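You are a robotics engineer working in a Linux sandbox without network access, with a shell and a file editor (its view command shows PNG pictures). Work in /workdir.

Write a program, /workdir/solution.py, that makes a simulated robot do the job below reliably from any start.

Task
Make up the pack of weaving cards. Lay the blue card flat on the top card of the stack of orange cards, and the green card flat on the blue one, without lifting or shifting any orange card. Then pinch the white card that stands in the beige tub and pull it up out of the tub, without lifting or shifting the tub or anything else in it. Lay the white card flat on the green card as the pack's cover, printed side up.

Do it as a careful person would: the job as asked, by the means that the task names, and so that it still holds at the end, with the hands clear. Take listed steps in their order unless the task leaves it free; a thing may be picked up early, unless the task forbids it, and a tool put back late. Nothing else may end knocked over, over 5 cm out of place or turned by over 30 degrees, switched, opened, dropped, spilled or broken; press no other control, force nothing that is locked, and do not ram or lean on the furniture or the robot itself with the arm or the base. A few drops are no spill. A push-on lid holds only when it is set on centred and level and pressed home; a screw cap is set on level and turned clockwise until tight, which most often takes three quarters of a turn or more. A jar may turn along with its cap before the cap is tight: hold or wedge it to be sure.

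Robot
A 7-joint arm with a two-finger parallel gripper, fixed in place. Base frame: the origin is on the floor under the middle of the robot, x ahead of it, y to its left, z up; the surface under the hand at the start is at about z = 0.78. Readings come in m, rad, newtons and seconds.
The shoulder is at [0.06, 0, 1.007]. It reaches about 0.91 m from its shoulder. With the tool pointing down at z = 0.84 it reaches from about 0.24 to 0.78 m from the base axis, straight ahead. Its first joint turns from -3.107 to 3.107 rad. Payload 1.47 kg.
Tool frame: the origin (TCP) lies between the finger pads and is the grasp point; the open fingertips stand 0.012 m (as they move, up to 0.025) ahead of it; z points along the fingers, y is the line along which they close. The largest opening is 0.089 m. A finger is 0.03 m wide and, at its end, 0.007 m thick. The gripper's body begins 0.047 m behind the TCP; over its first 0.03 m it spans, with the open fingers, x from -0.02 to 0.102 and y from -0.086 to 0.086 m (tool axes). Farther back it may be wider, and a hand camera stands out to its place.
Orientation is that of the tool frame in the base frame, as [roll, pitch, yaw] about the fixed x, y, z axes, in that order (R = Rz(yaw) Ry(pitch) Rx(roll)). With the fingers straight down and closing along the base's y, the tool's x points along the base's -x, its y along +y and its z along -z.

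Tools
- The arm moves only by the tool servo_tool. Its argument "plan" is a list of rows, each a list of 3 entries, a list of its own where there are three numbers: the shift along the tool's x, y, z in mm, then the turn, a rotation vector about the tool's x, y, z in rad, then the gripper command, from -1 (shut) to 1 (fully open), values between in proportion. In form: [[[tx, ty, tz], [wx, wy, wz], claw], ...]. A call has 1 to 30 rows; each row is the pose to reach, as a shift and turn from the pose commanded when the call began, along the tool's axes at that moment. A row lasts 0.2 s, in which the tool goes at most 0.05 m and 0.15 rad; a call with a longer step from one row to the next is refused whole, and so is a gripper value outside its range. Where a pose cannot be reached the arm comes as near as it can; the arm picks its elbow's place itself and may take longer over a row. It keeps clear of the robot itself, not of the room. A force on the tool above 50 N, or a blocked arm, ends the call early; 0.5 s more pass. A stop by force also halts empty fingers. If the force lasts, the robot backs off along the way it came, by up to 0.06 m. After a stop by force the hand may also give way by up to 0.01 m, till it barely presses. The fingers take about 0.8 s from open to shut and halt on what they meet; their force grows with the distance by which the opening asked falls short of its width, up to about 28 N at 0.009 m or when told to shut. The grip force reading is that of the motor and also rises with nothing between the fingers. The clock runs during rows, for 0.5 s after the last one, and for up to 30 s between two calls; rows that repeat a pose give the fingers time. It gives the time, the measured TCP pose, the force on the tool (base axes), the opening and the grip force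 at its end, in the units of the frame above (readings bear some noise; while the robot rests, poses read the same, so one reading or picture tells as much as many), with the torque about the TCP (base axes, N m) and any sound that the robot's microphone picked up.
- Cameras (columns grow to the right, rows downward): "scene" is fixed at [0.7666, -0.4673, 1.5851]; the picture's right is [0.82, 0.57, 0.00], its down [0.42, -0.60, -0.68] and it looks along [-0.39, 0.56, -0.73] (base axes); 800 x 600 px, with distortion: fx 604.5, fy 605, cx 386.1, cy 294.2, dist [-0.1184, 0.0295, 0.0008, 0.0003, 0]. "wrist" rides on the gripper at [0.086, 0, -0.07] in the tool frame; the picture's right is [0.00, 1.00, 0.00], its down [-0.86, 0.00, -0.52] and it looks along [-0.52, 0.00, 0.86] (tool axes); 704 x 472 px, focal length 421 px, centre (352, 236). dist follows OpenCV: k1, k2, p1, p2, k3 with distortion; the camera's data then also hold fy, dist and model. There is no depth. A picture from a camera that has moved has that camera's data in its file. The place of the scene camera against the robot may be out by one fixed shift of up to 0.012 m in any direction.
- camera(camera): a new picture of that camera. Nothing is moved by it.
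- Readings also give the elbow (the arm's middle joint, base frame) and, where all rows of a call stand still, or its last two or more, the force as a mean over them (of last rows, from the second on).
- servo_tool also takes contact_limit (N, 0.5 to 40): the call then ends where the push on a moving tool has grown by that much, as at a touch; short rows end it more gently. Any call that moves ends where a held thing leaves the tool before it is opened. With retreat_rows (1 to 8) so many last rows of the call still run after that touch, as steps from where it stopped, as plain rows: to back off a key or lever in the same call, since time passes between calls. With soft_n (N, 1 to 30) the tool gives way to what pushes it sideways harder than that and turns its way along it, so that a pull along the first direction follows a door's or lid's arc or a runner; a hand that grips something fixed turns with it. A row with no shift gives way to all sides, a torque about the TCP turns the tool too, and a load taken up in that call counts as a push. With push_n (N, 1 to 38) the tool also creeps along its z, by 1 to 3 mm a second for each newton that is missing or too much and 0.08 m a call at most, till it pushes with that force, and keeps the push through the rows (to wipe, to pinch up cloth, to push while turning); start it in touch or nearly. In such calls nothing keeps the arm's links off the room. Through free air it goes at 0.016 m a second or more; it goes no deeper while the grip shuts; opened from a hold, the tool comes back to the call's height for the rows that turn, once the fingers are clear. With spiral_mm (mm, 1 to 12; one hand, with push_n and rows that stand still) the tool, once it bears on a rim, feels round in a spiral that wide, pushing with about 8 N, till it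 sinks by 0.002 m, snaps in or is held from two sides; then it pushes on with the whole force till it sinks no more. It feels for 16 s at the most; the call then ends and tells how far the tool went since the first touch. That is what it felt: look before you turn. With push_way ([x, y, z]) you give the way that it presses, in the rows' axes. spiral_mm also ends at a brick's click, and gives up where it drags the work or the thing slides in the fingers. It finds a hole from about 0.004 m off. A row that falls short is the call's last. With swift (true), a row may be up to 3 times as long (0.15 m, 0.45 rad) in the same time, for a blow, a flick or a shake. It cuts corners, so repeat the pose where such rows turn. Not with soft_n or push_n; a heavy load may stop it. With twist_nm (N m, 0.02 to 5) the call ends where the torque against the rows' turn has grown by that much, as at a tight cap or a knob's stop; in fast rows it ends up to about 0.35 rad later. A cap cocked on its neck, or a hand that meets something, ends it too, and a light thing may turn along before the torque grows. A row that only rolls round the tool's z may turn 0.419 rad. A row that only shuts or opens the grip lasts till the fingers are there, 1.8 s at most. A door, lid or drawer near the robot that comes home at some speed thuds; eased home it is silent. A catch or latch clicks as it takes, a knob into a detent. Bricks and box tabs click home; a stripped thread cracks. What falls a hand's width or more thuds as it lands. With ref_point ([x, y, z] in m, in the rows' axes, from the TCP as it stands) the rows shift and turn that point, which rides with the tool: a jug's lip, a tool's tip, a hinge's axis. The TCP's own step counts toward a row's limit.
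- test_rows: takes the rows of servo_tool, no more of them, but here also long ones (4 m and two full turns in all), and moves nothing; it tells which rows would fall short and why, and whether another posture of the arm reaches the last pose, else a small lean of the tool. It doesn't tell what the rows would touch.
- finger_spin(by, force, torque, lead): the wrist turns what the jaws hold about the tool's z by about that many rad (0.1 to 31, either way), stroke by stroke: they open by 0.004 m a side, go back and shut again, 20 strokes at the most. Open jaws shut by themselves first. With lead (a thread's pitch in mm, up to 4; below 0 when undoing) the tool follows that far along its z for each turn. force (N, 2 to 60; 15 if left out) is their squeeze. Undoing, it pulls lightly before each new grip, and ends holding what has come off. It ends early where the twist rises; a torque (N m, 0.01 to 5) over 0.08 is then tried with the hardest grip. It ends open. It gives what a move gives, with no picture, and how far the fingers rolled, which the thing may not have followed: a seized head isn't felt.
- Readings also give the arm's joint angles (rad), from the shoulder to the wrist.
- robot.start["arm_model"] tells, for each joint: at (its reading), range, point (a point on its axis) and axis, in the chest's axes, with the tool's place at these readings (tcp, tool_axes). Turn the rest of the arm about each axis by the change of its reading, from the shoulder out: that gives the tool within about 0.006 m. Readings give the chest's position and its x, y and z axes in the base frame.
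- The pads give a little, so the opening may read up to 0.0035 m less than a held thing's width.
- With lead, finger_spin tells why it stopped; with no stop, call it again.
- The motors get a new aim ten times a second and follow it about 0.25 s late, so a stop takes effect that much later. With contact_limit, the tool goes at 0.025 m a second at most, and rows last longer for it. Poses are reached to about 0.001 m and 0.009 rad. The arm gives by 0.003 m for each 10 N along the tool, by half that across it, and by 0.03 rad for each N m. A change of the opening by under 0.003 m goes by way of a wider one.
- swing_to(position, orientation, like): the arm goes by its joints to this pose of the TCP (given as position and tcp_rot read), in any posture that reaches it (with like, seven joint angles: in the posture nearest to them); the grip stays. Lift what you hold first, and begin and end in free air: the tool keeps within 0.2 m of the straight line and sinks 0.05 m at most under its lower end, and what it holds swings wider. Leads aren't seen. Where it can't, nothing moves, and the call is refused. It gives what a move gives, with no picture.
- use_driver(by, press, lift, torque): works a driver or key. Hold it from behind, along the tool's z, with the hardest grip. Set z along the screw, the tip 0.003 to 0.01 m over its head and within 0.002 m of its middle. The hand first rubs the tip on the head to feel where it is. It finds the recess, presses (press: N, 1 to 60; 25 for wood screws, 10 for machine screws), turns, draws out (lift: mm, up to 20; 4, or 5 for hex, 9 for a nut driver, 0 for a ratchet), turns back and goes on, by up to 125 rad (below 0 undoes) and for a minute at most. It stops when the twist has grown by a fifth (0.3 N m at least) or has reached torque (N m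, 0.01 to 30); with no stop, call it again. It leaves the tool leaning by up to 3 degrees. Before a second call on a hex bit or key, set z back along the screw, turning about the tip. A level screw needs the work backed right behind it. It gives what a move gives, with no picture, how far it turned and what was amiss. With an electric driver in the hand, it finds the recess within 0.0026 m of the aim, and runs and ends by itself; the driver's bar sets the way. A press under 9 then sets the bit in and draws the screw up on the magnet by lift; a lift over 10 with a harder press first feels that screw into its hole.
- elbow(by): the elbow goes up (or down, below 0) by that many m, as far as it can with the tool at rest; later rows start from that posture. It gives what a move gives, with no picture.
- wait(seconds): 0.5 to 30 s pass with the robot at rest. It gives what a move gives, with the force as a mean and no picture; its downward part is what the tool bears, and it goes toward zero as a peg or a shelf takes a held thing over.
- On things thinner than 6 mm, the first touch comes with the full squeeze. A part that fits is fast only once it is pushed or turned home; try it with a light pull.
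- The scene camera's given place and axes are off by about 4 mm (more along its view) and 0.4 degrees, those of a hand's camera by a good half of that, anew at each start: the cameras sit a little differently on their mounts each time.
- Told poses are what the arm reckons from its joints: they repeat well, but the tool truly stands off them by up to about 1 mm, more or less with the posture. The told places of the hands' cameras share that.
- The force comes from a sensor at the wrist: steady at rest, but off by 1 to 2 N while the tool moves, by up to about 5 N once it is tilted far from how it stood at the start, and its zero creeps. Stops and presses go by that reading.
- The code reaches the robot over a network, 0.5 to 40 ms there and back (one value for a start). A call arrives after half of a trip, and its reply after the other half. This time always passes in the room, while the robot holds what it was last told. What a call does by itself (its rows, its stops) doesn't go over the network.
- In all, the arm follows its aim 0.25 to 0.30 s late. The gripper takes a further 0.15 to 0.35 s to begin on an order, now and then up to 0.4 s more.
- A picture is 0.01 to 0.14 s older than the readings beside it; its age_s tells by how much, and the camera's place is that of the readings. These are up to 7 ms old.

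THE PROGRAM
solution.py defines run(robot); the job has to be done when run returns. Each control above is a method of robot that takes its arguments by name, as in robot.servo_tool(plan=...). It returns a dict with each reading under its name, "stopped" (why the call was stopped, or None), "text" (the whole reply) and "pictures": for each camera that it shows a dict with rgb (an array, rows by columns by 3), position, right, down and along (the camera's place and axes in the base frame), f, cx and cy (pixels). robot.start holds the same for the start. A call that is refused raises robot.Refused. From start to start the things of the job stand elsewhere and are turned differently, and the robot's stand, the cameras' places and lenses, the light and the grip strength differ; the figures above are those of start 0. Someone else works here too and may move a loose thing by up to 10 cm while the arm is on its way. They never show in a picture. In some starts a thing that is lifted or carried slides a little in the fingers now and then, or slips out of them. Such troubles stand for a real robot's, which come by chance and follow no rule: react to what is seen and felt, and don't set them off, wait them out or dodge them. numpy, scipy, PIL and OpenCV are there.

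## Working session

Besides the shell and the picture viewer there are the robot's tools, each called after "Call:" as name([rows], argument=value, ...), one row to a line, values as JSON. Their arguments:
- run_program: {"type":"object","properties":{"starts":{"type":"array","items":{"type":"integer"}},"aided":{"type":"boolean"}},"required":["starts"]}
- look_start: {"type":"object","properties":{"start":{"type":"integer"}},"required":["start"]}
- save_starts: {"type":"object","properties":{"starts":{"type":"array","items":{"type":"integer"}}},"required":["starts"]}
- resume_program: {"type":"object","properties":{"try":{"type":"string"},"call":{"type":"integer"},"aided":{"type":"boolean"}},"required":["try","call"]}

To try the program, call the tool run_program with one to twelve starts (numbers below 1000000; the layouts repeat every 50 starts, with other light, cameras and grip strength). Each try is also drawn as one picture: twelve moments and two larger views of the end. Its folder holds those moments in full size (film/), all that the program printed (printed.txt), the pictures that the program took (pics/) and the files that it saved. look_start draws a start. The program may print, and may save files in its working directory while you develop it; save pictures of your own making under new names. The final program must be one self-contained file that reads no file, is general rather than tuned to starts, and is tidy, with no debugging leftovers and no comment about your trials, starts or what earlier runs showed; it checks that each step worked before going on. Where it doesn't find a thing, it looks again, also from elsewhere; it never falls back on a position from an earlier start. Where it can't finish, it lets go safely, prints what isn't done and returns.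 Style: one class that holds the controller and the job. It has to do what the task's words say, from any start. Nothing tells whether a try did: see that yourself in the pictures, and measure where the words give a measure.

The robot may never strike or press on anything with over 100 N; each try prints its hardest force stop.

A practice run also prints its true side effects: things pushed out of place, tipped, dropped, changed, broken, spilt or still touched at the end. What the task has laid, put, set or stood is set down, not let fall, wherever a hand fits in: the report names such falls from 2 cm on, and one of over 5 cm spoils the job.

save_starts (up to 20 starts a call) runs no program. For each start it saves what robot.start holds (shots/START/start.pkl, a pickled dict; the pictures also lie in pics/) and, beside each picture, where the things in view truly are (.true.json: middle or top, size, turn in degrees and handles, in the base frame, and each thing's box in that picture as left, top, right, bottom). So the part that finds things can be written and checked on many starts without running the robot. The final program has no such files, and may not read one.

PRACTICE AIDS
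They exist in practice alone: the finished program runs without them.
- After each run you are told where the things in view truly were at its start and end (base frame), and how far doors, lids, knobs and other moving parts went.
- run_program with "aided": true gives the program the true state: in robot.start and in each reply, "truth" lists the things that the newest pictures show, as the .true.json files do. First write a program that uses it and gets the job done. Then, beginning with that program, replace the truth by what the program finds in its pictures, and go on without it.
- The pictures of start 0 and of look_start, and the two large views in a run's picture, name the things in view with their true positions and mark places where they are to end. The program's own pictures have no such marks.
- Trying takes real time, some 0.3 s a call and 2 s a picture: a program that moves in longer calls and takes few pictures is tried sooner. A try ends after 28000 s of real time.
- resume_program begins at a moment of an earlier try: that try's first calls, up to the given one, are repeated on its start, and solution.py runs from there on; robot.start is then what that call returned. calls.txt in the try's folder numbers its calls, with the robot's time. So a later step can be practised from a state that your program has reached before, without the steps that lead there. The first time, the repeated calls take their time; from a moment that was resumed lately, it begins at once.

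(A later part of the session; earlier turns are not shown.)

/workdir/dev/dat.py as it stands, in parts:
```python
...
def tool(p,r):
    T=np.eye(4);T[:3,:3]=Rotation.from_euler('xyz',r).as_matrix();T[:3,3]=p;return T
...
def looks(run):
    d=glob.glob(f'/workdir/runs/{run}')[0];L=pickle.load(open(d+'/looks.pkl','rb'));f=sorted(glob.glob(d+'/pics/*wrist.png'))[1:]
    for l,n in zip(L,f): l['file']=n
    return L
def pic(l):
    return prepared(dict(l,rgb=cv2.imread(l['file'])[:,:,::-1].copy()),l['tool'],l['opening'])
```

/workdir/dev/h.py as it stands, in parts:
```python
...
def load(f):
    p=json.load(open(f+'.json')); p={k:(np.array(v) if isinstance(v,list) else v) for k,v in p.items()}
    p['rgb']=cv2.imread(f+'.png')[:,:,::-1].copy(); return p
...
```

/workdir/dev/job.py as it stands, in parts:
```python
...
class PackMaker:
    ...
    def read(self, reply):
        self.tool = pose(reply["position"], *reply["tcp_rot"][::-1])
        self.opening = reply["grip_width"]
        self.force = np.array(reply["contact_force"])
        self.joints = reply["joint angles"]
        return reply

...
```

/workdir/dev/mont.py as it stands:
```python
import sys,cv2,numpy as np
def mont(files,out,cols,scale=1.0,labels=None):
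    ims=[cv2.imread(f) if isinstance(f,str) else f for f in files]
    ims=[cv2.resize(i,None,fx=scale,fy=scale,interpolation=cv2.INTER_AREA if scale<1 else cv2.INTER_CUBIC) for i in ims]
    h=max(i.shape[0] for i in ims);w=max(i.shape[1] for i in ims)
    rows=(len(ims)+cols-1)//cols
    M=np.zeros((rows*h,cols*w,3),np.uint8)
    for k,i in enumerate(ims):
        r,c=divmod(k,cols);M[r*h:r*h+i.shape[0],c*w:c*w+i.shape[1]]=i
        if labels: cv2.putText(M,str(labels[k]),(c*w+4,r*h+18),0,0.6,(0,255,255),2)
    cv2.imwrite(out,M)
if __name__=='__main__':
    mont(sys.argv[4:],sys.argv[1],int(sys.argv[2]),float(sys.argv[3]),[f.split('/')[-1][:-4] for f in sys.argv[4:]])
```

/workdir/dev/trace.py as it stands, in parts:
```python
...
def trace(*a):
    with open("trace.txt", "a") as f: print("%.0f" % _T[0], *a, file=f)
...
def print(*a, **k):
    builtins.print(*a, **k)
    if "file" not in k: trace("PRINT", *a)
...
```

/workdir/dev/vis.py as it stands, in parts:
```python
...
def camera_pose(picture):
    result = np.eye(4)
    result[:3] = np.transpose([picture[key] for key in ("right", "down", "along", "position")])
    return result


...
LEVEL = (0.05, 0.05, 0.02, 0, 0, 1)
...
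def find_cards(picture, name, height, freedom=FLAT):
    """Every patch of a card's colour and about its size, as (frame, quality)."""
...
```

```bash
cd /workdir; sed -n 300,322p dev/job.py; ls runs | tail -12; cat dev/dat.py; cat dev/sum.py; cat dev/t_l.py; cat runs/021_start23/trace.txt
```

```text
            twist = np.abs(wrap(headings - bearing(places.T))).max()
            camera = np.linalg.norm(places + 0.1 * ahead - (SHOULDER_AHEAD, 0), axis=1).min()
            return (crowding(gap, 0.035) + crowding(camera, 0.19) + 100 * (twist > 2.7)
                    + 0.3 * twist ** 2 + 0.3 * abs(wrap(heading - hand_heading(self.tool))))

        return min(hand_heading(self.tool) + np.radians(np.arange(0, 360, 10)), key=cost)

    def route_to_edge(self, name):
        """A free way for a card to a stretch of the edge where the leaning hand has room."""
        card = self.loose[name][:3, 3]
        radius = np.linalg.norm(size_of(name)) / 2
        inset = self.inset(np.dstack([GRID, np.full(GRID.shape[:2], self.table)]))
        others = sum(crowding(distance_from(other[:3, 3]), radius + 0.06)
                     for key, other in self.loose.items() if key != name)
        reach = np.linalg.norm(GRID, axis=-1)
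        cost = (1 + others + 3 * crowding(distance_from(self.tub[:3, 3]), 0.15) + 3 * crowding(reach, 0.29)
                + crowding(self.clearance, radius + 0.015) + crowding(inset, 0.04) + 3 * crowding(-reach, -0.74))
        behind = self.tub[:3, 3] + 0.075 * self.edge[:3, 0]
        berth = (others + 3 * crowding(distance_from(behind), 0.2) + crowding(self.clearance, 0.1)
                 + 3 * crowding(np.abs(GRID[..., 1]), 0.32) + 3 * crowding(-np.abs(GRID[..., 1]), -0.6))
        end_cost = 0.05 * berth + 0.3 * distance_from(self.pack[:3, 3]) + 1e6 * (np.abs(inset - 0.04) > 0.0051)
        return cheapest_route(card, cost, end_cost)

019_start10
019_start12
019_start18
020_start12
021_start14
021_start20
021_start21
021_start22
021_start23
021_start24
021_start25
021_start9
import sys,pickle,time;sys.path.insert(0,'/workdir/dev')
from vis import *
from mont import mont
np.set_printoptions(precision=2,suppress=True,linewidth=200)
def tool(p,r):
    T=np.eye(4);T[:3,:3]=Rotation.from_euler('xyz',r).as_matrix();T[:3,3]=p;return T
def data(s):
    V,T=pickle.load(open(f'/workdir/dev/data/{s}.pkl','rb'))
    d=pickle.load(open(f'/workdir/shots/{s}/start.pkl','rb'));T0=tool(d['position'],d['tcp_rot'])
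    F,q=fit_outline([prepared(d['pictures']['wrist'])],T0,finger_outline(d['grip_width']),(0.005,0.005,0.005,0.004,0.004,0.004),(24,12,5,3,2))
    E=np.linalg.inv(F)@T0;out={}
    for k,v in V.items():
        t=tool(v['tcp'],v['rot']);M=t@E@np.linalg.inv(t);v=dict(v)
        v['position']=apply(M,v['position'])
        for a in('right','down','along'):v[a]=M[:3,:3]@v[a]
        out[k]=prepared(v,t,v['w'])
    return out,T
def draw(im,p,F,o,c=(0,0,255)):
    for a in project(p,apply(F,o[:,0])): cv2.circle(im,tuple(np.int32(np.clip(a,-1e4,1e4)*8+0.5)),8,c,-1,16,3)
S=[1,2,4,6,13,38]
import glob
def looks(run):
    d=glob.glob(f'/workdir/runs/{run}')[0];L=pickle.load(open(d+'/looks.pkl','rb'));f=sorted(glob.glob(d+'/pics/*wrist.png'))[1:]
    for l,n in zip(L,f): l['file']=n
    return L
def pic(l):
    return prepared(dict(l,rgb=cv2.imread(l['file'])[:,:,::-1].copy()),l['tool'],l['opening'])
import sys,glob,re
for d in sorted(glob.glob('/workdir/runs/%s*'%sys.argv[1]),key=lambda d:int(d.split('start')[1])):
    L=open(d+'/trace.txt').read().split('\n');print('==',d.split('/')[-1],'t',L[-2].split()[0],'strokes',sum(' at [' in l for l in L))
    for l in L:
        if re.search(sys.argv[2] if len(sys.argv)>2 else 'PRINT|STOP',l):print('  ',l[:170])
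from dat import *
fs=sorted(glob.glob(f'/workdir/runs/{sys.argv[1]}/pics/*.png'));a,b=map(int,sys.argv[2].split(':'));fs=fs[a:b or None]
ims=[cv2.resize(cv2.imread(f),(493,330)) for f in fs]
for im,f in zip(ims,fs): cv2.putText(im,f.split('/')[-1],(5,20),0,0.6,(0,255,255),2)
while len(ims)%3: ims.append(0*ims[0])
cv2.imwrite('a.png',np.vstack([np.hstack(ims[i:i+3]) for i in range(0,len(ims),3)]))
20 edge [0.272 0.1   0.78 ] tub [ 0.49  -0.003  0.875] pack [0.748 0.268 0.789] 6.346117077298301
24 blue at [0.357 0.422 0.781] inset 85.4 skew -18.6 berth [0.31 0.42] table 0.7800
40 blue at [0.287 0.418 0.779] inset 14.6 skew 1.1 berth [0.31 0.42] table 0.7780
48 blue at [0.28  0.419 0.779] inset 9.2 skew 0.4 berth [0.31 0.42] table 0.7780
56 before pinch [-3.011  1.155  0.   ] q 0.62
61 pinch 0.0608 of 0.0612 [-3.   1.9  3.4]
64 hold [-1.906  2.553  0.558] [ 0.042  3.845 -0.035] q 1.00 w 0.0608
70 hold [-0.236  0.495 -0.107] [-0.288  0.893  0.071] q 1.00 w 0.0608
70 dip 11.5 lacking -0.2
71 hold [-0.024  0.095 -0.314] [ 0.293 -0.34  -0.132] q 1.00 w 0.0608
71 dip 11.0 lacking -0.3
72 STOP in row 3: the force on the tool changed by as much as  [0.7245, 0.2664, 0.8168] [-0.3, 0.3, 1.0] [0.056, 0.796, 0.401, 1.573, -1.002, 0.424, 1.005] []
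72 down True [-0.095  0.919  2.679] [-0.3  0.3  1. ] [0.056, 0.796, 0.401, 1.573, -1.002, 0.424, 1.005]
78 laid [-0.671  1.436  3.724] -0.04966491793046363
103 green at [0.397 0.173 0.779] inset 126.6 skew -39.9 berth [0.31 0.37] table 0.7780
121 green at [0.358 0.261 0.779] inset 87.6 skew 2.6 berth [0.31 0.37] table 0.7780
140 green at [0.32  0.352 0.779] inset 50.1 skew 0.0 berth [0.31 0.37] table 0.7780
153 green at [0.283 0.35  0.779] inset 13.0 skew 0.1 berth [0.31 0.37] table 0.7780
162 green at [0.278 0.351 0.779] inset 8.2 skew 0.1 berth [0.31 0.37] table 0.7780
169 before pinch [-3.232 -1.267  0.   ] q 0.54
169 PRINT green card: the green card has moved
229 PRINT stuck the green card is nowhere to be seen
```

```bash
cd /workdir/dev; ls ../runs/021_start23/pics | wc -l; python3 t_l.py 021_start23 6:27; cat ../runs/021_start23/*.txt | head -0; ls ../runs/021_start23
```

```text
104
calls.txt
film
film.png
joints.txt
looks.pkl
pics
printed.txt
solution.py
trace.txt
```

View /workdir/dev/a.png

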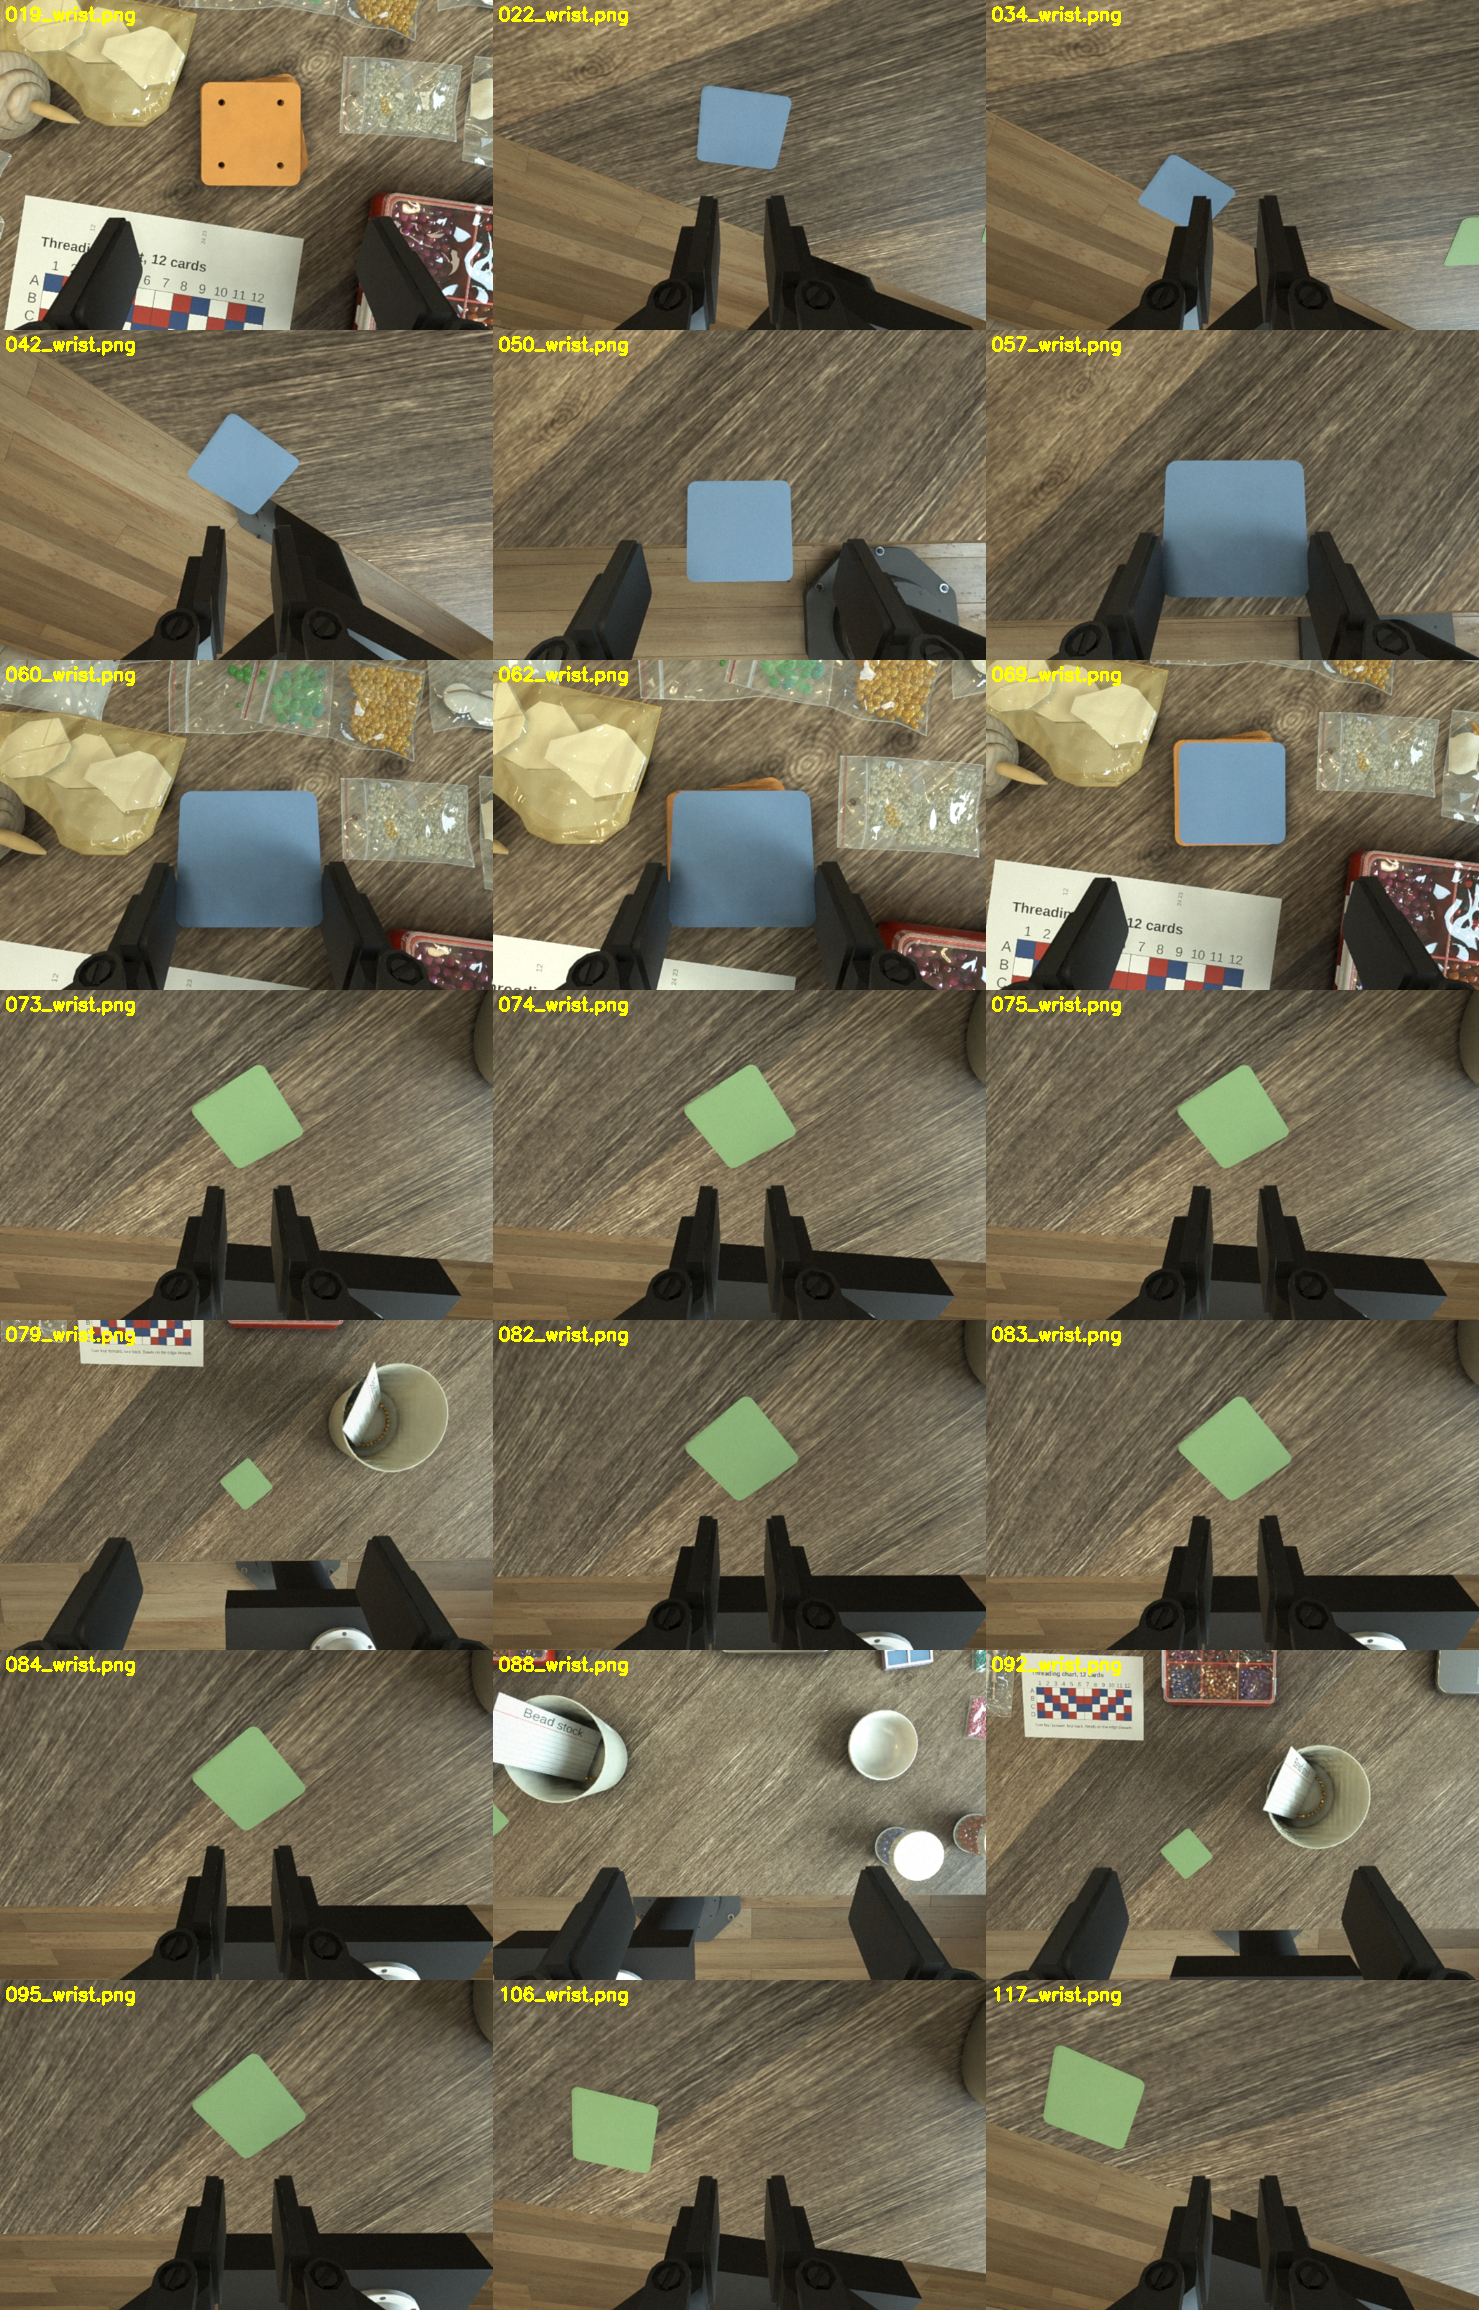

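```bash
cd /workdir/dev; cat > t_cal.py <<'E'
from dat import *
import json
for run in sys.argv[1:]:
    L=looks(run);d=glob.glob(f'/workdir/runs/{run}')[0]
    for i in (0,1,2,4):
        l=L[i];j=json.load(open(l['file'].replace('.png','.json')))
        told=camera_pose({k:np.array(j[k]) for k in('right','down','along','position')});used=camera_pose(l)
        D=np.linalg.inv(told)@used
        print(run,i,'corr',D[:3,3]*1000,np.degrees(Rotation.from_matrix(D[:3,:3]).as_rotvec()),l['opening'],j['f'])
E
python3 t_cal.py 021_start23 021_start22 021_start24 021_start20 021_start21; cat ../runs/021_start23/pics/019_wrist.json; cat > t_q.py <<'E'
from dat import *
L=looks(sys.argv[1]);name=sys.argv[2]
for i in map(int,sys.argv[3:]):
    l=L[i];p=pic(l)
    print(i,l['file'][-13:],'FLAT',[(f[:3,3]*1000,round(q,2)) for f,q in find_cards(p,name,l['table']+0.0008)],'LEVEL',[(f[:3,3]*1000,round(q,2)) for f,q in find_cards(p,name,l['table']+0.0008,LEVEL)])
E
python3 t_q.py 021_start23 blue 5 6 7 8 9 10; python3 t_q.py 021_start23 green 13 14 15 16 17 18 19 20 21 22 23 24 25 26 27 28 29 30 31 32 33
```

```text
021_start23 0 corr [-0.71 -0.31 -3.21] [0.07 0.07 0.33] 0.0888 420.9
021_start23 1 corr [-0.71 -0.31 -3.21] [0.07 0.07 0.33] 0.0888 420.9
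021_start23 2 corr [-0.71 -0.31 -3.21] [0.07 0.07 0.33] 0.0888 420.9
021_start23 4 corr [-0.71 -0.31 -3.21] [0.07 0.07 0.33] 0.0888 420.9
021_start22 0 corr [-2.02  1.24 -3.52] [-0.04 -0.02  0.02] 0.0888 420.9
021_start22 1 corr [-2.02  1.24 -3.52] [-0.04 -0.02  0.02] 0.0888 420.9
021_start22 2 corr [-2.02  1.24 -3.52] [-0.04 -0.02  0.02] 0.0888 420.9
021_start22 4 corr [-2.02  1.24 -3.52] [-0.04 -0.02  0.02] 0.0888 420.9
021_start24 0 corr [ 0.04 -2.15 -1.26] [ 0.01 -0.08 -0.19] 0.0889 420.9
021_start24 1 corr [ 0.04 -2.15 -1.26] [ 0.01 -0.08 -0.19] 0.0889 420.9
021_start24 2 corr [ 0.04 -2.15 -1.26] [ 0.01 -0.08 -0.19] 0.0889 420.9
021_start24 4 corr [ 0.04 -2.15 -1.26] [ 0.01 -0.08 -0.19] 0.0889 420.9
021_start20 0 corr [-0.21  0.79 -2.66] [-0.04  0.01 -0.06] 0.0888 420.9
021_start20 1 corr [-0.21  0.79 -2.66] [-0.04  0.01 -0.06] 0.0888 420.9
021_start20 2 corr [-0.21  0.79 -2.66] [-0.04  0.01 -0.06] 0.0888 420.9
021_start20 4 corr [-0.21  0.79 -2.66] [-0.04  0.01 -0.06] 0.0888 420.9
021_start21 0 corr [-1.96  0.3  -1.93] [ 0.03 -0.06 -0.11] 0.0889 420.9
021_start21 1 corr [-1.96  0.3  -1.93] [ 0.03 -0.06 -0.11] 0.0889 420.9
021_start21 2 corr [-1.96  0.3  -1.93] [ 0.03 -0.06 -0.11] 0.0889 420.9
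021_start21 4 corr [-1.96  0.3  -1.93] [ 0.03 -0.06 -0.11] 0.0889 420.9
{"position": [0.7294, 0.2677, 0.9595], "right": [0.1212, -0.9926, 0.0002], "down": [-0.9926, -0.1212, 0.0024], "along": [-0.0023, -0.0005, -1.0], "f": 420.9, "cx": 352.0, "cy": 236.0, "age_s": 0.041}5 022_wrist.png FLAT [(array([357.39, 421.53, 780.8 ]), np.float64(1.0))] LEVEL [(array([356.91, 421.3 , 779.45]), np.float64(1.0))]
6 034_wrist.png FLAT [(array([286.7 , 418.34, 778.81]), np.float64(0.74))] LEVEL [(array([286.95, 418.41, 779.18]), np.float64(0.74))]
7 042_wrist.png FLAT [(array([280.5 , 418.51, 778.81]), np.float64(1.0))] LEVEL [(array([280.8 , 418.71, 779.68]), np.float64(1.0))]
8 050_wrist.png FLAT [(array([277.49, 419.67, 778.81]), np.float64(0.62))] LEVEL [(array([277.73, 419.82, 780.5 ]), np.float64(1.0))]
9 057_wrist.png FLAT [] LEVEL []
10 060_wrist.png FLAT [] LEVEL []
13 073_wrist.png FLAT [(array([396.43, 172.48, 778.81]), np.float64(0.7))] LEVEL [(array([397.15, 172.73, 780.95]), np.float64(0.96))]
14 074_wrist.png FLAT [(array([396.76, 172.7 , 778.81]), np.float64(0.68))] LEVEL [(array([397.51, 172.96, 781.32]), np.float64(0.96))]
15 075_wrist.png FLAT [(array([396.72, 172.72, 778.81]), np.float64(0.7))] LEVEL [(array([397.48, 172.99, 781.19]), np.float64(0.96))]
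16 079_wrist.png FLAT [(array([398.31, 174.17, 778.81]), np.float64(0.98))] LEVEL [(array([399.12, 174.18, 783.7 ]), np.float64(1.0))]
17 082_wrist.png FLAT [(array([396.84, 172.88, 778.81]), np.float64(0.66))] LEVEL [(array([397.63, 173.03, 781.38]), np.float64(0.96))]
18 083_wrist.png FLAT [(array([396.76, 172.92, 778.81]), np.float64(0.66))] LEVEL [(array([397.55, 173.06, 781.34]), np.float64(0.96))]
19 084_wrist.png FLAT [(array([396.75, 172.86, 778.81]), np.float64(0.68))] LEVEL [(array([397.54, 173.02, 781.35]), np.float64(0.96))]
20 088_wrist.png FLAT [] LEVEL []
21 092_wrist.png FLAT [(array([398.08, 174.52, 778.81]), np.float64(1.0))] LEVEL [(array([399.37, 173.71, 783.94]), np.float64(1.0))]
22 095_wrist.png FLAT [(array([396.7 , 172.78, 778.81]), np.float64(0.79))] LEVEL [(array([397.36, 172.91, 780.76]), np.float64(0.96))]
23 106_wrist.png FLAT [(array([358.19, 260.51, 778.81]), np.float64(0.71))] LEVEL [(array([359.52, 259.33, 781.2 ]), np.float64(1.0))]
24 117_wrist.png FLAT [(array([320.12, 352.15, 778.81]), np.float64(0.75))] LEVEL [(array([321.42, 351.07, 781.31]), np.float64(1.0))]
25 128_wrist.png FLAT [(array([282.66, 350.42, 778.81]), np.float64(0.83))] LEVEL [(array([283.68, 350.63, 780.96]), np.float64(1.0))]
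26 136_wrist.png FLAT [(array([278.3 , 351.28, 778.81]), np.float64(0.64))] LEVEL [(array([279.1 , 351.45, 781.19]), np.float64(1.0))]
27 137_wrist.png FLAT [(array([278.19, 351.1 , 778.81]), np.float64(0.75))] LEVEL [(array([278.91, 351.27, 780.94]), np.float64(1.0))]
28 144_wrist.png FLAT [(array([274.96, 349.83, 778.81]), np.float64(0.54))] LEVEL [(array([276.66, 350.84, 780.74]), np.float64(1.0))]
29 148_wrist.png FLAT [(array([277.7 , 351.64, 778.81]), np.float64(0.68))] LEVEL [(array([278.39, 351.86, 781.19]), np.float64(1.0))]
30 149_wrist.png FLAT [(array([277.75, 351.53, 778.81]), np.float64(0.7))] LEVEL [(array([278.43, 351.75, 781.15]), np.float64(1.0))]
31 150_wrist.png FLAT [(array([277.75, 351.6 , 778.81]), np.float64(0.66))] LEVEL [(array([278.44, 351.81, 781.2 ]), np.float64(1.0))]
32 154_wrist.png FLAT [(array([277.2 , 353.82, 778.81]), np.float64(1.0))] LEVEL [(array([278.18, 353.81, 783.06]), np.float64(1.0))]
33 157_wrist.png FLAT [(array([277.7 , 351.29, 778.81]), np.float64(0.64))] LEVEL [(array([278.37, 351.55, 781.2 ]), np.float64(1.0))]
```

```bash
cd /workdir/dev; python3 - <<'E'
import glob,json,re
for d in sorted(glob.glob('/workdir/runs/02[1]*')+glob.glob('/workdir/runs/01[78]*')):
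    s=d.split('start')[1]
    t=open(d+'/trace.txt').read()
    tb=re.findall(r'table (0\.\d+)',t)
    pk=re.search(r'pack \[(.*?)\]',t).group(1)
    f=glob.glob(f'/workdir/shots/{s}/**/*scene*.true.json',recursive=True)
    j=json.load(open(f[0]))
    th=j if isinstance(j,list) else j.get('things',j)
    o=[x for x in th if 'blue' in json.dumps(x)[:60] or 'orange' in json.dumps(x)[:60]]
    print(d[-12:],tb[-1],pk,[ (x.get('name'),x.get('middle') or x.get('top')) for x in o][:3])
E
```

```text
s/017_start1 0.7798 0.748 0.271 0.791 [('blue card blank', None)]
/017_start19 0.7801 0.698 0.222 0.791 [('blue card blank', None)]
s/017_start2 0.7804 0.8   0.222 0.792 [('blue card blank', None)]
/017_start38 0.7796 0.698 0.27  0.79  [('blue card blank', None)]
s/017_start5 0.7799 0.75  0.272 0.791 [('blue card blank', None)]
s/017_start8 0.7803 0.75  0.221 0.792 [('blue card blank', None)]
s/018_start1 0.7794 0.748 0.271 0.79  [('blue card blank', None)]
/018_start10 0.7802 0.7   0.27  0.792 [('blue card blank', None)]
/018_start11 0.7801 0.698 0.27  0.791 [('blue card blank', None)]
/018_start12 0.7803 0.75  0.321 0.79  [('blue card blank', None)]
/018_start14 0.7801 0.749 0.221 0.791 [('blue card blank', None)]
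/018_start15 0.7802 0.75  0.219 0.791 [('blue card blank', None)]
/018_start16 0.7801 0.748 0.273 0.791 [('blue card blank', None)]
/018_start17 0.7799 0.75  0.221 0.791 [('blue card blank', None)]
/018_start18 0.7803 0.749 0.222 0.791 [('blue card blank', None)]
s/018_start9 0.7812 0.748 0.324 0.792 [('blue card blank', None)]
/021_start14 0.7801 0.749 0.22  0.792 [('blue card blank', None)]
/021_start20 0.7796 0.799 0.223 0.791 [('blue card blank', None)]
/021_start21 0.7788 0.696 0.271 0.79  [('blue card blank', None)]
/021_start22 0.7800 0.798 0.271 0.791 [('blue card blank', None), ('blue bead jar lid', None), ('blue bead jar', None)]
/021_start23 0.7780 0.748 0.268 0.789 [('blue card blank', None)]
/021_start24 0.7802 0.699 0.221 0.79  [('blue card blank', None)]
/021_start25 0.7791 0.749 0.269 0.79  [('blue card blank', None)]
s/021_start9 0.7812 0.748 0.324 0.792 [('blue card blank', None)]
```

```bash
cd /workdir/dev; python3 - <<'E'
import glob,json,re
f=glob.glob(f'/workdir/shots/23/**/*scene*.true.json',recursive=True)
j=json.load(open(f[0]))
th=j if isinstance(j,list) else j.get('things',j)
for x in th:
    if 'card' in x.get('name','') : print(x)
E
grep -n "push_n" ../runs/021_start23/calls.txt | head -3; awk '{print}' ../runs/021_start23/joints.txt | sed -n 18,60p | cut -c1-190; cat ../runs/021_start23/printed.txt
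```

```text
{'name': 'blue card blank', 'centre': [0.356, 0.423, 0.78], 'size': [0.058, 0.061, 0.001], 'yaw': -161.0, 'tilt': 0, 'foot_top_z': [0.78, 0.781], 'box': [464, 247, 513, 276]}
{'name': 'weaving card', 'centre': [0.749, 0.271, 0.789], 'size': [0.058, 0.061, 0.001], 'yaw': -83.0, 'tilt': 0, 'foot_top_z': [0.789, 0.79], 'box': [556, 443, 629, 503]}
{'name': 'green card blank', 'centre': [0.397, 0.174, 0.78], 'size': [0.058, 0.061, 0.001], 'yaw': -51.0, 'tilt': 0, 'foot_top_z': [0.78, 0.781], 'box': [336, 311, 390, 346]}
{'name': 'pasteboard stock card', 'centre': [0.5, 0.023, 0.845], 'size': [0.127, 0.076, 0.001], 'yaw': -114.0, 'tilt': 60, 'foot_top_z': [0.79, 0.9], 'box': [268, 319, 317, 401]}
34.4 [0.2908, 0.4188, 0.804] [-1.082, -0.518, 2.119, 2.176, 0.642, 0.778, 0.009] [0.02, 0.1701, 1.2481] [2.7, -0.4, 9.0] 0.0195 1.1
36.0 [0.2868, 0.4172, 0.8072] [-1.066, -0.506, 2.107, 2.182, 0.63, 0.789, 0.016] [0.02, 0.167, 1.2499] [-0.1, 0.1, 0.1] 0.0195 0.1
37.2 [0.2871, 0.417, 0.898] [-0.831, -0.333, 1.827, 2.124, 0.4, 0.963, 0.168] [0.024, 0.1141, 1.28] [0.0, 0.1, -0.2] 0.0195 0.0
38.6 [0.3567, 0.4233, 0.9681] [-1.108, -0.398, 1.906, 1.826, 0.398, 1.211, 0.065] [0.047, 0.1381, 1.27] [-0.1, 0.3, -0.2] 0.0195 0.0
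39.6 [0.3579, 0.4205, 0.8978] [-1.168, -0.483, 1.988, 1.944, 0.515, 1.054, -0.016] [0.0429, 0.1609, 1.2569] [0.1, 0.2, 0.1] 0.0195 0.1
41.0 [0.2959, 0.4189, 0.8226] [-1.059, -0.499, 2.07, 2.15, 0.593, 0.833, 0.031] [0.021, 0.1639, 1.2518] [0.0, 0.1, 0.2] 0.0195 0.1
42.4 [0.2939, 0.4184, 0.8079] [-1.084, -0.517, 2.108, 2.168, 0.642, 0.792, -0.002] [0.0211, 0.1701, 1.2479] [0.1, 0.1, 0.2] 0.0195 0.0
44.6 [0.2943, 0.419, 0.804] [-1.093, -0.527, 2.117, 2.166, 0.654, 0.787, -0.009] [0.0211, 0.1719, 1.2462] [-1.2, -1.0, 8.7] 0.0195 0.0
45.6 [0.2902, 0.4198, 0.8043] [-1.073, -0.52, 2.114, 2.178, 0.649, 0.773, -0.012] [0.0191, 0.17, 1.248] [2.8, -0.1, 7.1] 0.02 0.8
47.2 [0.2863, 0.4186, 0.8084] [-1.054, -0.506, 2.096, 2.183, 0.635, 0.785, -0.002] [0.0181, 0.166, 1.2509] [0.1, -0.1, -0.1] 0.0195 0.1
48.4 [0.287, 0.4183, 0.8976] [-0.82, -0.339, 1.819, 2.128, 0.408, 0.956, 0.145] [0.0231, 0.115, 1.279] [0.0, 0.2, 0.2] 0.0195 0.2
49.9 [0.2869, 0.4194, 1.0279] [-0.483, -0.206, 1.454, 1.88, 0.216, 1.283, 0.279] [0.0369, 0.0712, 1.2953] [-0.4, 0.1, 0.2] 0.0195 0.1
52.2 [0.2538, 0.4188, 1.0281] [0.768, -0.201, 0.606, 2.178, -0.62, 1.077, 1.674] [0.0281, 0.0101, 1.3031] [-0.3, 0.5, 0.0] 0.0195 0.1
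54.6 [0.2527, 0.4184, 0.8973] [0.735, 0.033, 0.654, 2.323, -0.909, 0.904, 2.026] [0.0771, 0.058, 1.298] [-0.5, 0.5, -0.2] 0.0776 0.0
55.4 [0.2547, 0.4182, 0.8985] [0.735, 0.035, 0.653, 2.32, -0.915, 0.909, 2.025] [0.0771, 0.058, 1.298] [0.4, 0.1, 0.5] 0.0776 0.1
56.4 [0.2533, 0.4195, 0.8425] [0.754, 0.187, 0.63, 2.332, -1.103, 0.878, 2.215] [0.1092, 0.0879, 1.2871] [0.0, 0.0, 0.3] 0.0776 0.1
57.3 [0.2533, 0.4197, 0.8106] [0.78, 0.286, 0.604, 2.318, -1.201, 0.885, 2.311] [0.127, 0.1079, 1.2758] [0.1, 0.6, 0.1] 0.0776 0.2
58.9 [0.254, 0.4201, 0.7921] [0.798, 0.342, 0.583, 2.307, -1.262, 0.885, 2.374] [0.1371, 0.1199, 1.2679] [-0.3, 0.4, 0.0] 0.0776 0.1
61.3 [0.2522, 0.4222, 0.7942] [0.801, 0.34, 0.586, 2.304, -1.262, 0.89, 2.374] [0.1359, 0.1198, 1.269] [-3.0, 1.9, 3.4] 0.0608 12.0
62.6 [0.2541, 0.4202, 0.8101] [0.784, 0.288, 0.599, 2.316, -1.208, 0.887, 2.32] [0.128, 0.1089, 1.2761] [-0.2, 0.5, -0.2] 0.0608 12.1
64.0 [0.2923, 0.4221, 0.8403] [0.717, 0.227, 0.578, 2.292, -1.161, 0.846, 2.182] [0.123, 0.0932, 1.2832] [-0.2, 0.5, 0.0] 0.0608 11.9
69.5 [0.7208, 0.2671, 0.8339] [0.182, 0.712, 0.195, 1.651, -1.377, 0.234, 1.45] [0.2849, 0.0519, 1.195] [-0.7, 0.9, -0.1] 0.0608 11.9
70.6 [0.7251, 0.2642, 0.826] [0.04, 0.782, 0.419, 1.578, -0.986, 0.438, 0.986] [0.299, 0.0309, 1.1809] [0.0, 0.4, 0.0] 0.0608 12.2
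72.2 [0.7245, 0.2664, 0.8168] [0.056, 0.796, 0.401, 1.573, -1.002, 0.424, 1.005] [0.3019, 0.0339, 1.1771] [-0.3, 0.3, 1.0] 0.0608 12.4
74.0 [0.7245, 0.2664, 0.8168] [0.056, 0.796, 0.401, 1.573, -1.002, 0.424, 1.005] [0.3019, 0.0339, 1.1771] [-0.2, 0.6, 0.0] 0.0752 0.0
75.4 [0.7245, 0.2655, 0.8419] [0.033, 0.752, 0.435, 1.583, -0.956, 0.459, 0.96] [0.2939, 0.0301, 1.1881] [-0.2, 0.4, -0.2] 0.0752 0.0
76.5 [0.6908, 0.2609, 0.8969] [-0.019, 0.562, 0.496, 1.733, -0.873, 0.504, 0.925] [0.2561, 0.021, 1.23] [-0.1, 0.3, -0.2] 0.0888 0.1
77.5 [0.6925, 0.2626, 0.8543] [0.028, 0.637, 0.429, 1.724, -0.941, 0.44, 0.993] [0.2719, 0.028, 1.214] [-0.3, 0.5, 0.0] 0.0888 0.0
80.4 [0.3979, 0.1742, 0.9677] [-0.284, -0.4, 0.686, 2.342, 0.276, 1.124, 0.129] [-0.004, 0.053, 1.293] [0.3, -0.1, 0.0] 0.0195 0.0
81.4 [0.3979, 0.1743, 0.8982] [-0.295, -0.276, 0.749, 2.461, 0.244, 0.906, 0.169] [0.029, 0.0472, 1.299] [0.2, 0.6, -0.3] 0.0195 0.0
84.6 [0.4192, 0.1729, 1.1306] [-0.269, -0.668, 0.571, 2.175, 0.264, 1.18, 0.206] [-0.0738, 0.0661, 1.264] [0.0, 0.4, 0.1] 0.0888 0.1
85.4 [0.4191, 0.1727, 1.1297] [-0.272, -0.663, 0.572, 2.169, 0.264, 1.189, 0.215] [-0.0732, 0.067, 1.2648] [-0.1, 0.3, 0.0] 0.0888 0.0
88.6 [0.3989, 0.1743, 0.898] [-0.325, -0.291, 0.782, 2.468, 0.258, 0.894, 0.278] [0.026, 0.0501, 1.2981] [-0.3, -0.2, -0.2] 0.0195 0.0
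89.4 [0.399, 0.1745, 0.8981] [-0.325, -0.284, 0.778, 2.463, 0.26, 0.901, 0.274] [0.028, 0.0501, 1.299] [0.0, 0.3, 0.1] 0.0195 0.1
92.9 [0.3992, -0.22, 1.1293] [-0.466, -0.529, -0.19, 2.192, 0.18, 1.124, -0.696] [-0.037, 0.0368, 1.286] [-0.2, 0.2, -0.3] 0.0888 0.1
93.7 [0.4007, -0.2202, 1.1272] [-0.466, -0.527, -0.187, 2.199, 0.178, 1.114, -0.695] [-0.036, 0.0381, 1.2859] [-0.2, 0.6, 0.1] 0.0888 0.0
97.1 [0.4614, 0.0995, 1.1277] [-0.38, -0.639, 0.496, 2.225, 0.283, 1.061, 0.01] [-0.0592, 0.0738, 1.27] [0.1, 0.5, 0.0] 0.0888 0.0
98.7 [0.4612, 0.1007, 1.1274] [-0.38, -0.634, 0.497, 2.218, 0.284, 1.072, 0.014] [-0.0569, 0.074, 1.2701] [0.1, 0.6, -0.1] 0.0888 0.0
101.6 [0.397, 0.1736, 0.9677] [-0.354, -0.426, 0.747, 2.34, 0.309, 1.138, 0.211] [-0.0078, 0.0629, 1.29] [0.4, 0.4, 0.0] 0.0203 0.2
102.6 [0.3979, 0.1748, 0.8983] [-0.374, -0.295, 0.824, 2.456, 0.278, 0.915, 0.255] [0.0259, 0.0549, 1.298] [0.3, 0.3, -0.1] 0.0203 0.1
105.5 [0.397, 0.173, 0.823] [-0.215, -0.059, 0.696, 2.562, 0.059, 0.623, -0.614] [0.0891, 0.0279, 1.3019] [0.6, 0.4, -0.1] 0.0203 0.0
106.9 [0.3974, 0.173, 0.8074] [-0.222, 0.0, 0.695, 2.567, 0.007, 0.576, -0.578] [0.1071, 0.024, 1.3] [0.3, 0.1, 0.0] 0.0203 0.1
109.1 [0.3986, 0.1731, 0.8057] [-0.222, 0.007, 0.691, 2.571, -0.005, 0.562, -0.569] [0.1092, 0.023, 1.3002] [-1.3, -0.8, 8.9] 0.02 0.2
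green card: the green card has moved
stuck the green card is nowhere to be seen
```

```bash
cd /workdir/dev; cat > t_mv.py <<'E'
from dat import *
import json
for run in sys.argv[1:]:
    L=looks(run);d=glob.glob(f'/workdir/runs/{run}')[0];s=run.split('start')[1]
    st=pickle.load(open(f'/workdir/shots/{s}/start.pkl','rb'));T0=tool(st['position'],st['tcp_rot'])
    ct=np.linalg.inv(T0)@camera_pose(st['pictures']['wrist'])
    J=[l.split(' [') for l in open(d+'/joints.txt')]
    for i,l in enumerate(L[:14]):
        j=json.load(open(l['file'].replace('.png','.json')))
        told=camera_pose({k:np.array(j[k]) for k in('right','down','along','position')})
        T=told@np.linalg.inv(ct);D=np.linalg.inv(l['tool'])@T
        q=[x for x in J if abs(float(x[0])-l['t'])<0.06]
        print(run,i,l['file'][-13:-10],'moved',(T-l['tool'])[:3,3]*1000,np.degrees(Rotation.from_matrix(D[:3,:3]).as_rotvec()),j['age_s'],q[0][2] if q else '')
E
python3 t_mv.py 021_start23 021_start22; python3 t_q.py 021_start23 orange 0 1 2 3 4;  python3 t_q.py 021_start23 blue 12
```

```text
021_start23 0 004 moved [-0.2  -0.43 -0.01] [-0.07 -0.07  0.06] 0.02 -0.627, -0.513, -0.066, 2.183, 0.257, 1.141, -0.757]
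021_start23 1 008 moved [-0.08 -0.33  0.08] [-0.03 -0.12  0.05] 0.039 -0.506, -0.686, 0.571, 2.217, 0.382, 1.094, -0.072]
021_start23 2 011 moved [-0.38 -0.52 -0.24] [-0.05 -0.05 -0.  ] 0.031 -0.663, -0.801, 1.29, 1.737, 0.45, 1.206, 0.639]
021_start23 3 015 moved [-0.22 -0.66 -0.1 ] [-0.01 -0.08  0.04] 0.038 -1.311, -0.482, 1.553, 1.707, 0.365, 0.923, 0.23]
021_start23 4 019 moved [-0.62 -0.66 -0.08] [-0.01 -0.02  0.06] 0.041 -1.991, -0.81, 2.307, 1.733, 0.864, 0.403, -0.216]
021_start23 5 022 moved [-0.4  -0.82  0.24] [-0.01 -0.1   0.09] 0.028 -1.192, -0.461, 2.025, 1.937, 0.482, 1.047, 0.147]
021_start23 6 034 moved [-0.64 -0.56  0.01] [-0.04 -0.03 -0.  ] 0.018 -1.168, -0.483, 1.988, 1.944, 0.515, 1.054, -0.016]
021_start23 7 042 moved [-0.4  -0.69  0.13] [ 0.04 -0.09  0.08] 0.015 -0.82, -0.339, 1.819, 2.128, 0.408, 0.956, 0.145]
021_start23 8 050 moved [-0.15 -0.69 -0.4 ] [-0.08 -0.09  0.06] 0.038 0.754, 0.187, 0.63, 2.332, -1.103, 0.878, 2.215]
021_start23 9 057 moved [-0.03 -0.88 -0.03] [ 0.01 -0.05  0.02] 0.029 0.717, 0.227, 0.578, 2.292, -1.161, 0.846, 2.182]
021_start23 10 060 moved [-0.16 -0.49  0.19] [ 0.04 -0.1  -0.  ] 0.022 0.182, 0.712, 0.195, 1.651, -1.377, 0.234, 1.45]
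021_start23 11 062 moved [-0.27 -0.36 -0.13] [ 0.01 -0.04  0.02] 0.036 0.04, 0.782, 0.419, 1.578, -0.986, 0.438, 0.986]
021_start23 12 069 moved [-0.24 -0.46  0.  ] [ 0.07 -0.04  0.04] 0.045 0.028, 0.637, 0.429, 1.724, -0.941, 0.44, 0.993]
021_start23 13 073 moved [-0.74 -0.95 -0.01] [-0.01 -0.04  0.05] 0.047 -0.295, -0.276, 0.749, 2.461, 0.244, 0.906, 0.169]
021_start22 0 005 moved [-0.44  0.22 -0.29] [-0.36  0.15 -0.06] 0.029 -0.623, -0.518, -0.07, 2.192, 0.258, 1.129, -0.756]
021_start22 1 008 moved [-0.39  0.21 -0.43] [-0.36  0.06 -0.08] 0.035 -0.496, -0.677, 0.564, 2.213, 0.368, 1.093, -0.061]
021_start22 2 012 moved [-0.4   0.1  -0.33] [-0.28  0.1  -0.12] 0.025 -0.653, -0.791, 1.286, 1.747, 0.445, 1.194, 0.634]
021_start22 3 015 moved [-0.14  0.28 -0.39] [-0.32  0.07 -0.14] 0.041 -1.306, -0.468, 1.555, 1.71, 0.351, 0.922, 0.229]
021_start22 4 019 moved [-0.56  0.3  -0.13] [-0.29  0.04 -0.09] 0.045 -2.121, -0.932, 2.323, 1.51, 0.86, 0.49, -0.19]
021_start22 5 022 moved [-1.01  0.11 -0.23] [-0.34  0.11 -0.03] 0.045 -1.557, -0.407, 1.941, 2.021, 0.452, 1.019, 0.051]
021_start22 6 034 moved [-0.78  0.16 -0.05] [-0.24  0.03 -0.05] 0.042 -1.553, -0.4, 1.944, 2.028, 0.44, 1.009, -0.08]
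021_start22 7 046 moved [-0.62 -0.08  0.06] [-0.33  0.01 -0.02] 0.05 -0.548, 0.026, 1.236, 2.234, -0.038, 0.904, 0.298]
021_start22 8 054 moved [-1.04 -0.21 -0.05] [-0.34  0.04 -0.05] 0.028 -0.41, -0.244, 1.225, 2.332, 0.291, 0.915, 0.213]
021_start22 9 062 moved [-0.33 -0.23 -0.48] [-0.35  0.09 -0.14] 0.022 0.447, -0.129, 0.667, 2.653, -1.119, 0.572, 2.089]
021_start22 10 069 moved [-0.5   0.13 -0.49] [-0.31  0.11 -0.12] 0.039 0.368, -0.035, 0.625, 2.587, -1.258, 0.553, 2.098]
021_start22 11 072 moved [-0.31  0.5  -0.02] [-0.3   0.05 -0.14] 0.026 0.063, 0.89, 0.424, 1.374, -0.969, 0.485, 0.918]
021_start22 12 074 moved [-0.47 -0.08 -0.33] [-0.33  0.08 -0.04] 0.037 0.054, 0.991, 0.522, 1.194, -0.81, 0.71, 0.705]
021_start22 13 082 moved [-0.31  0.13 -0.31] [-0.27  0.1  -0.09] 0.024 0.012, 0.791, 0.483, 1.497, -0.93, 0.527, 0.892]
0 004_wrist.png FLAT [] LEVEL []
1 008_wrist.png FLAT [] LEVEL []
2 011_wrist.png FLAT [] LEVEL []
3 015_wrist.png FLAT [(array([754.09, 270.56, 780.8 ]), np.float64(0.79))] LEVEL [(array([748.09, 269.98, 796.06]), np.float64(1.0))]
4 019_wrist.png FLAT [(array([751.77, 268.21, 780.8 ]), np.float64(0.73))] LEVEL [(array([748.15, 267.93, 788.91]), np.float64(0.96))]
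12 069_wrist.png FLAT [(array([747.59, 265.53, 778.81]), np.float64(0.48))] LEVEL [(array([747.48, 269.36, 792.63]), np.float64(0.79))]
```

```bash
cd /workdir/dev; cat ../runs/021_start22/pics/000_wrist.json; echo; head -2 ../runs/021_start22/joints.txt; head -12 ../runs/021_start22/calls.txt | cut -c1-250; python3 - <<'E'
from dat import *
np.set_printoptions(precision=4)
for s in (22,23,20,21,0,1,2,3):
    st=pickle.load(open(f'/workdir/shots/{s}/start.pkl','rb'));T0=tool(st['position'],st['tcp_rot'])
    ct=np.linalg.inv(T0)@camera_pose(st['pictures']['wrist'])
    print(s,st['position'],st['tcp_rot'],st['pictures']['wrist']['position'],ct[:3,3],Rotation.from_matrix(ct[:3,:3]).as_euler('xyz',degrees=True))
E
```

```text
{"position": [0.381, -0.2233, 1.0882], "right": [0.001, 1.0, -0.0025], "down": [0.8555, 0.0004, 0.5178], "along": [0.5178, -0.0027, -0.8555], "f": 420.9, "cx": 352.0, "cy": 236.0, "age_s": 0.023}
0.0 [0.4672, -0.2236, 1.0173] [-0.497, -0.045, -0.005, 1.946, 0.0, 1.239, 2.639] [0.0939, -0.019, 1.3019] [0.0, 0.0, 0.0] 0.0888 0.1
4.6 [0.4006, -0.2208, 1.1294] [-0.621, -0.511, -0.077, 2.183, 0.262, 1.141, -0.766] [-0.0219, 0.0539, 1.288] [0.5, 0.1, 0.3] 0.0888 0.1
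1 4.6 s swing_to
2 5.5 s servo_tool
3 6.3 s servo_tool
4 6.3 s camera
5 9.0 s servo_tool
6 9.8 s servo_tool
7 9.8 s camera
8 12.5 s servo_tool
9 13.3 s servo_tool
10 13.3 s camera
11 15.8 s servo_tool
12 16.6 s servo_tool
22 [0.4672, -0.2236, 1.0173] [-3.142, 0.0, -3.141] [ 0.381  -0.2233  1.0882] [ 0.0862  0.0004 -0.0709] [-31.185   -0.1671  90.0929]
23 [0.216, 0.385, 1.0424] [3.135, 0.002, 3.14] [0.13   0.3844 1.1129] [ 0.0859 -0.0003 -0.0707] [-31.116   -0.0124  89.9561]
20 [0.4393, 0.3035, 1.0371] [3.141, 0.0, -3.14] [0.3539 0.3039 1.1079] [ 0.0854  0.0006 -0.0708] [-31.0796  -0.0801  89.9591]
21 [0.2138, 0.3554, 1.0447] [-3.14, 0.0, -3.14] [0.1277 0.3556 1.1155] [ 0.0861  0.0002 -0.0708] [-31.1003   0.0398  90.0312]
0 [0.3811, -0.1437, 1.0653] [3.142, 0.0, 3.14] [ 0.2957 -0.1439  1.1364] [ 0.0854 -0.0004 -0.0711] [-31.1024  -0.0894  89.9675]
1 [0.4096, 0.2944, 1.0803] [3.142, 0.0, -3.141] [0.3235 0.294  1.1512] [ 0.0861 -0.0004 -0.0709] [-31.1465   0.0727  90.0116]
2 [0.3616, 0.2893, 1.1179] [3.14, 0.002, -3.142] [0.2761 0.2896 1.1885] [ 0.0854  0.0004 -0.0708] [-31.0879   0.0304  89.9675]
3 [0.3872, 0.0608, 1.0724] [3.141, 0.0, -3.141] [0.3013 0.0605 1.1434] [ 0.0859 -0.0002 -0.071 ] [-31.1338   0.0639  90.0774]
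```

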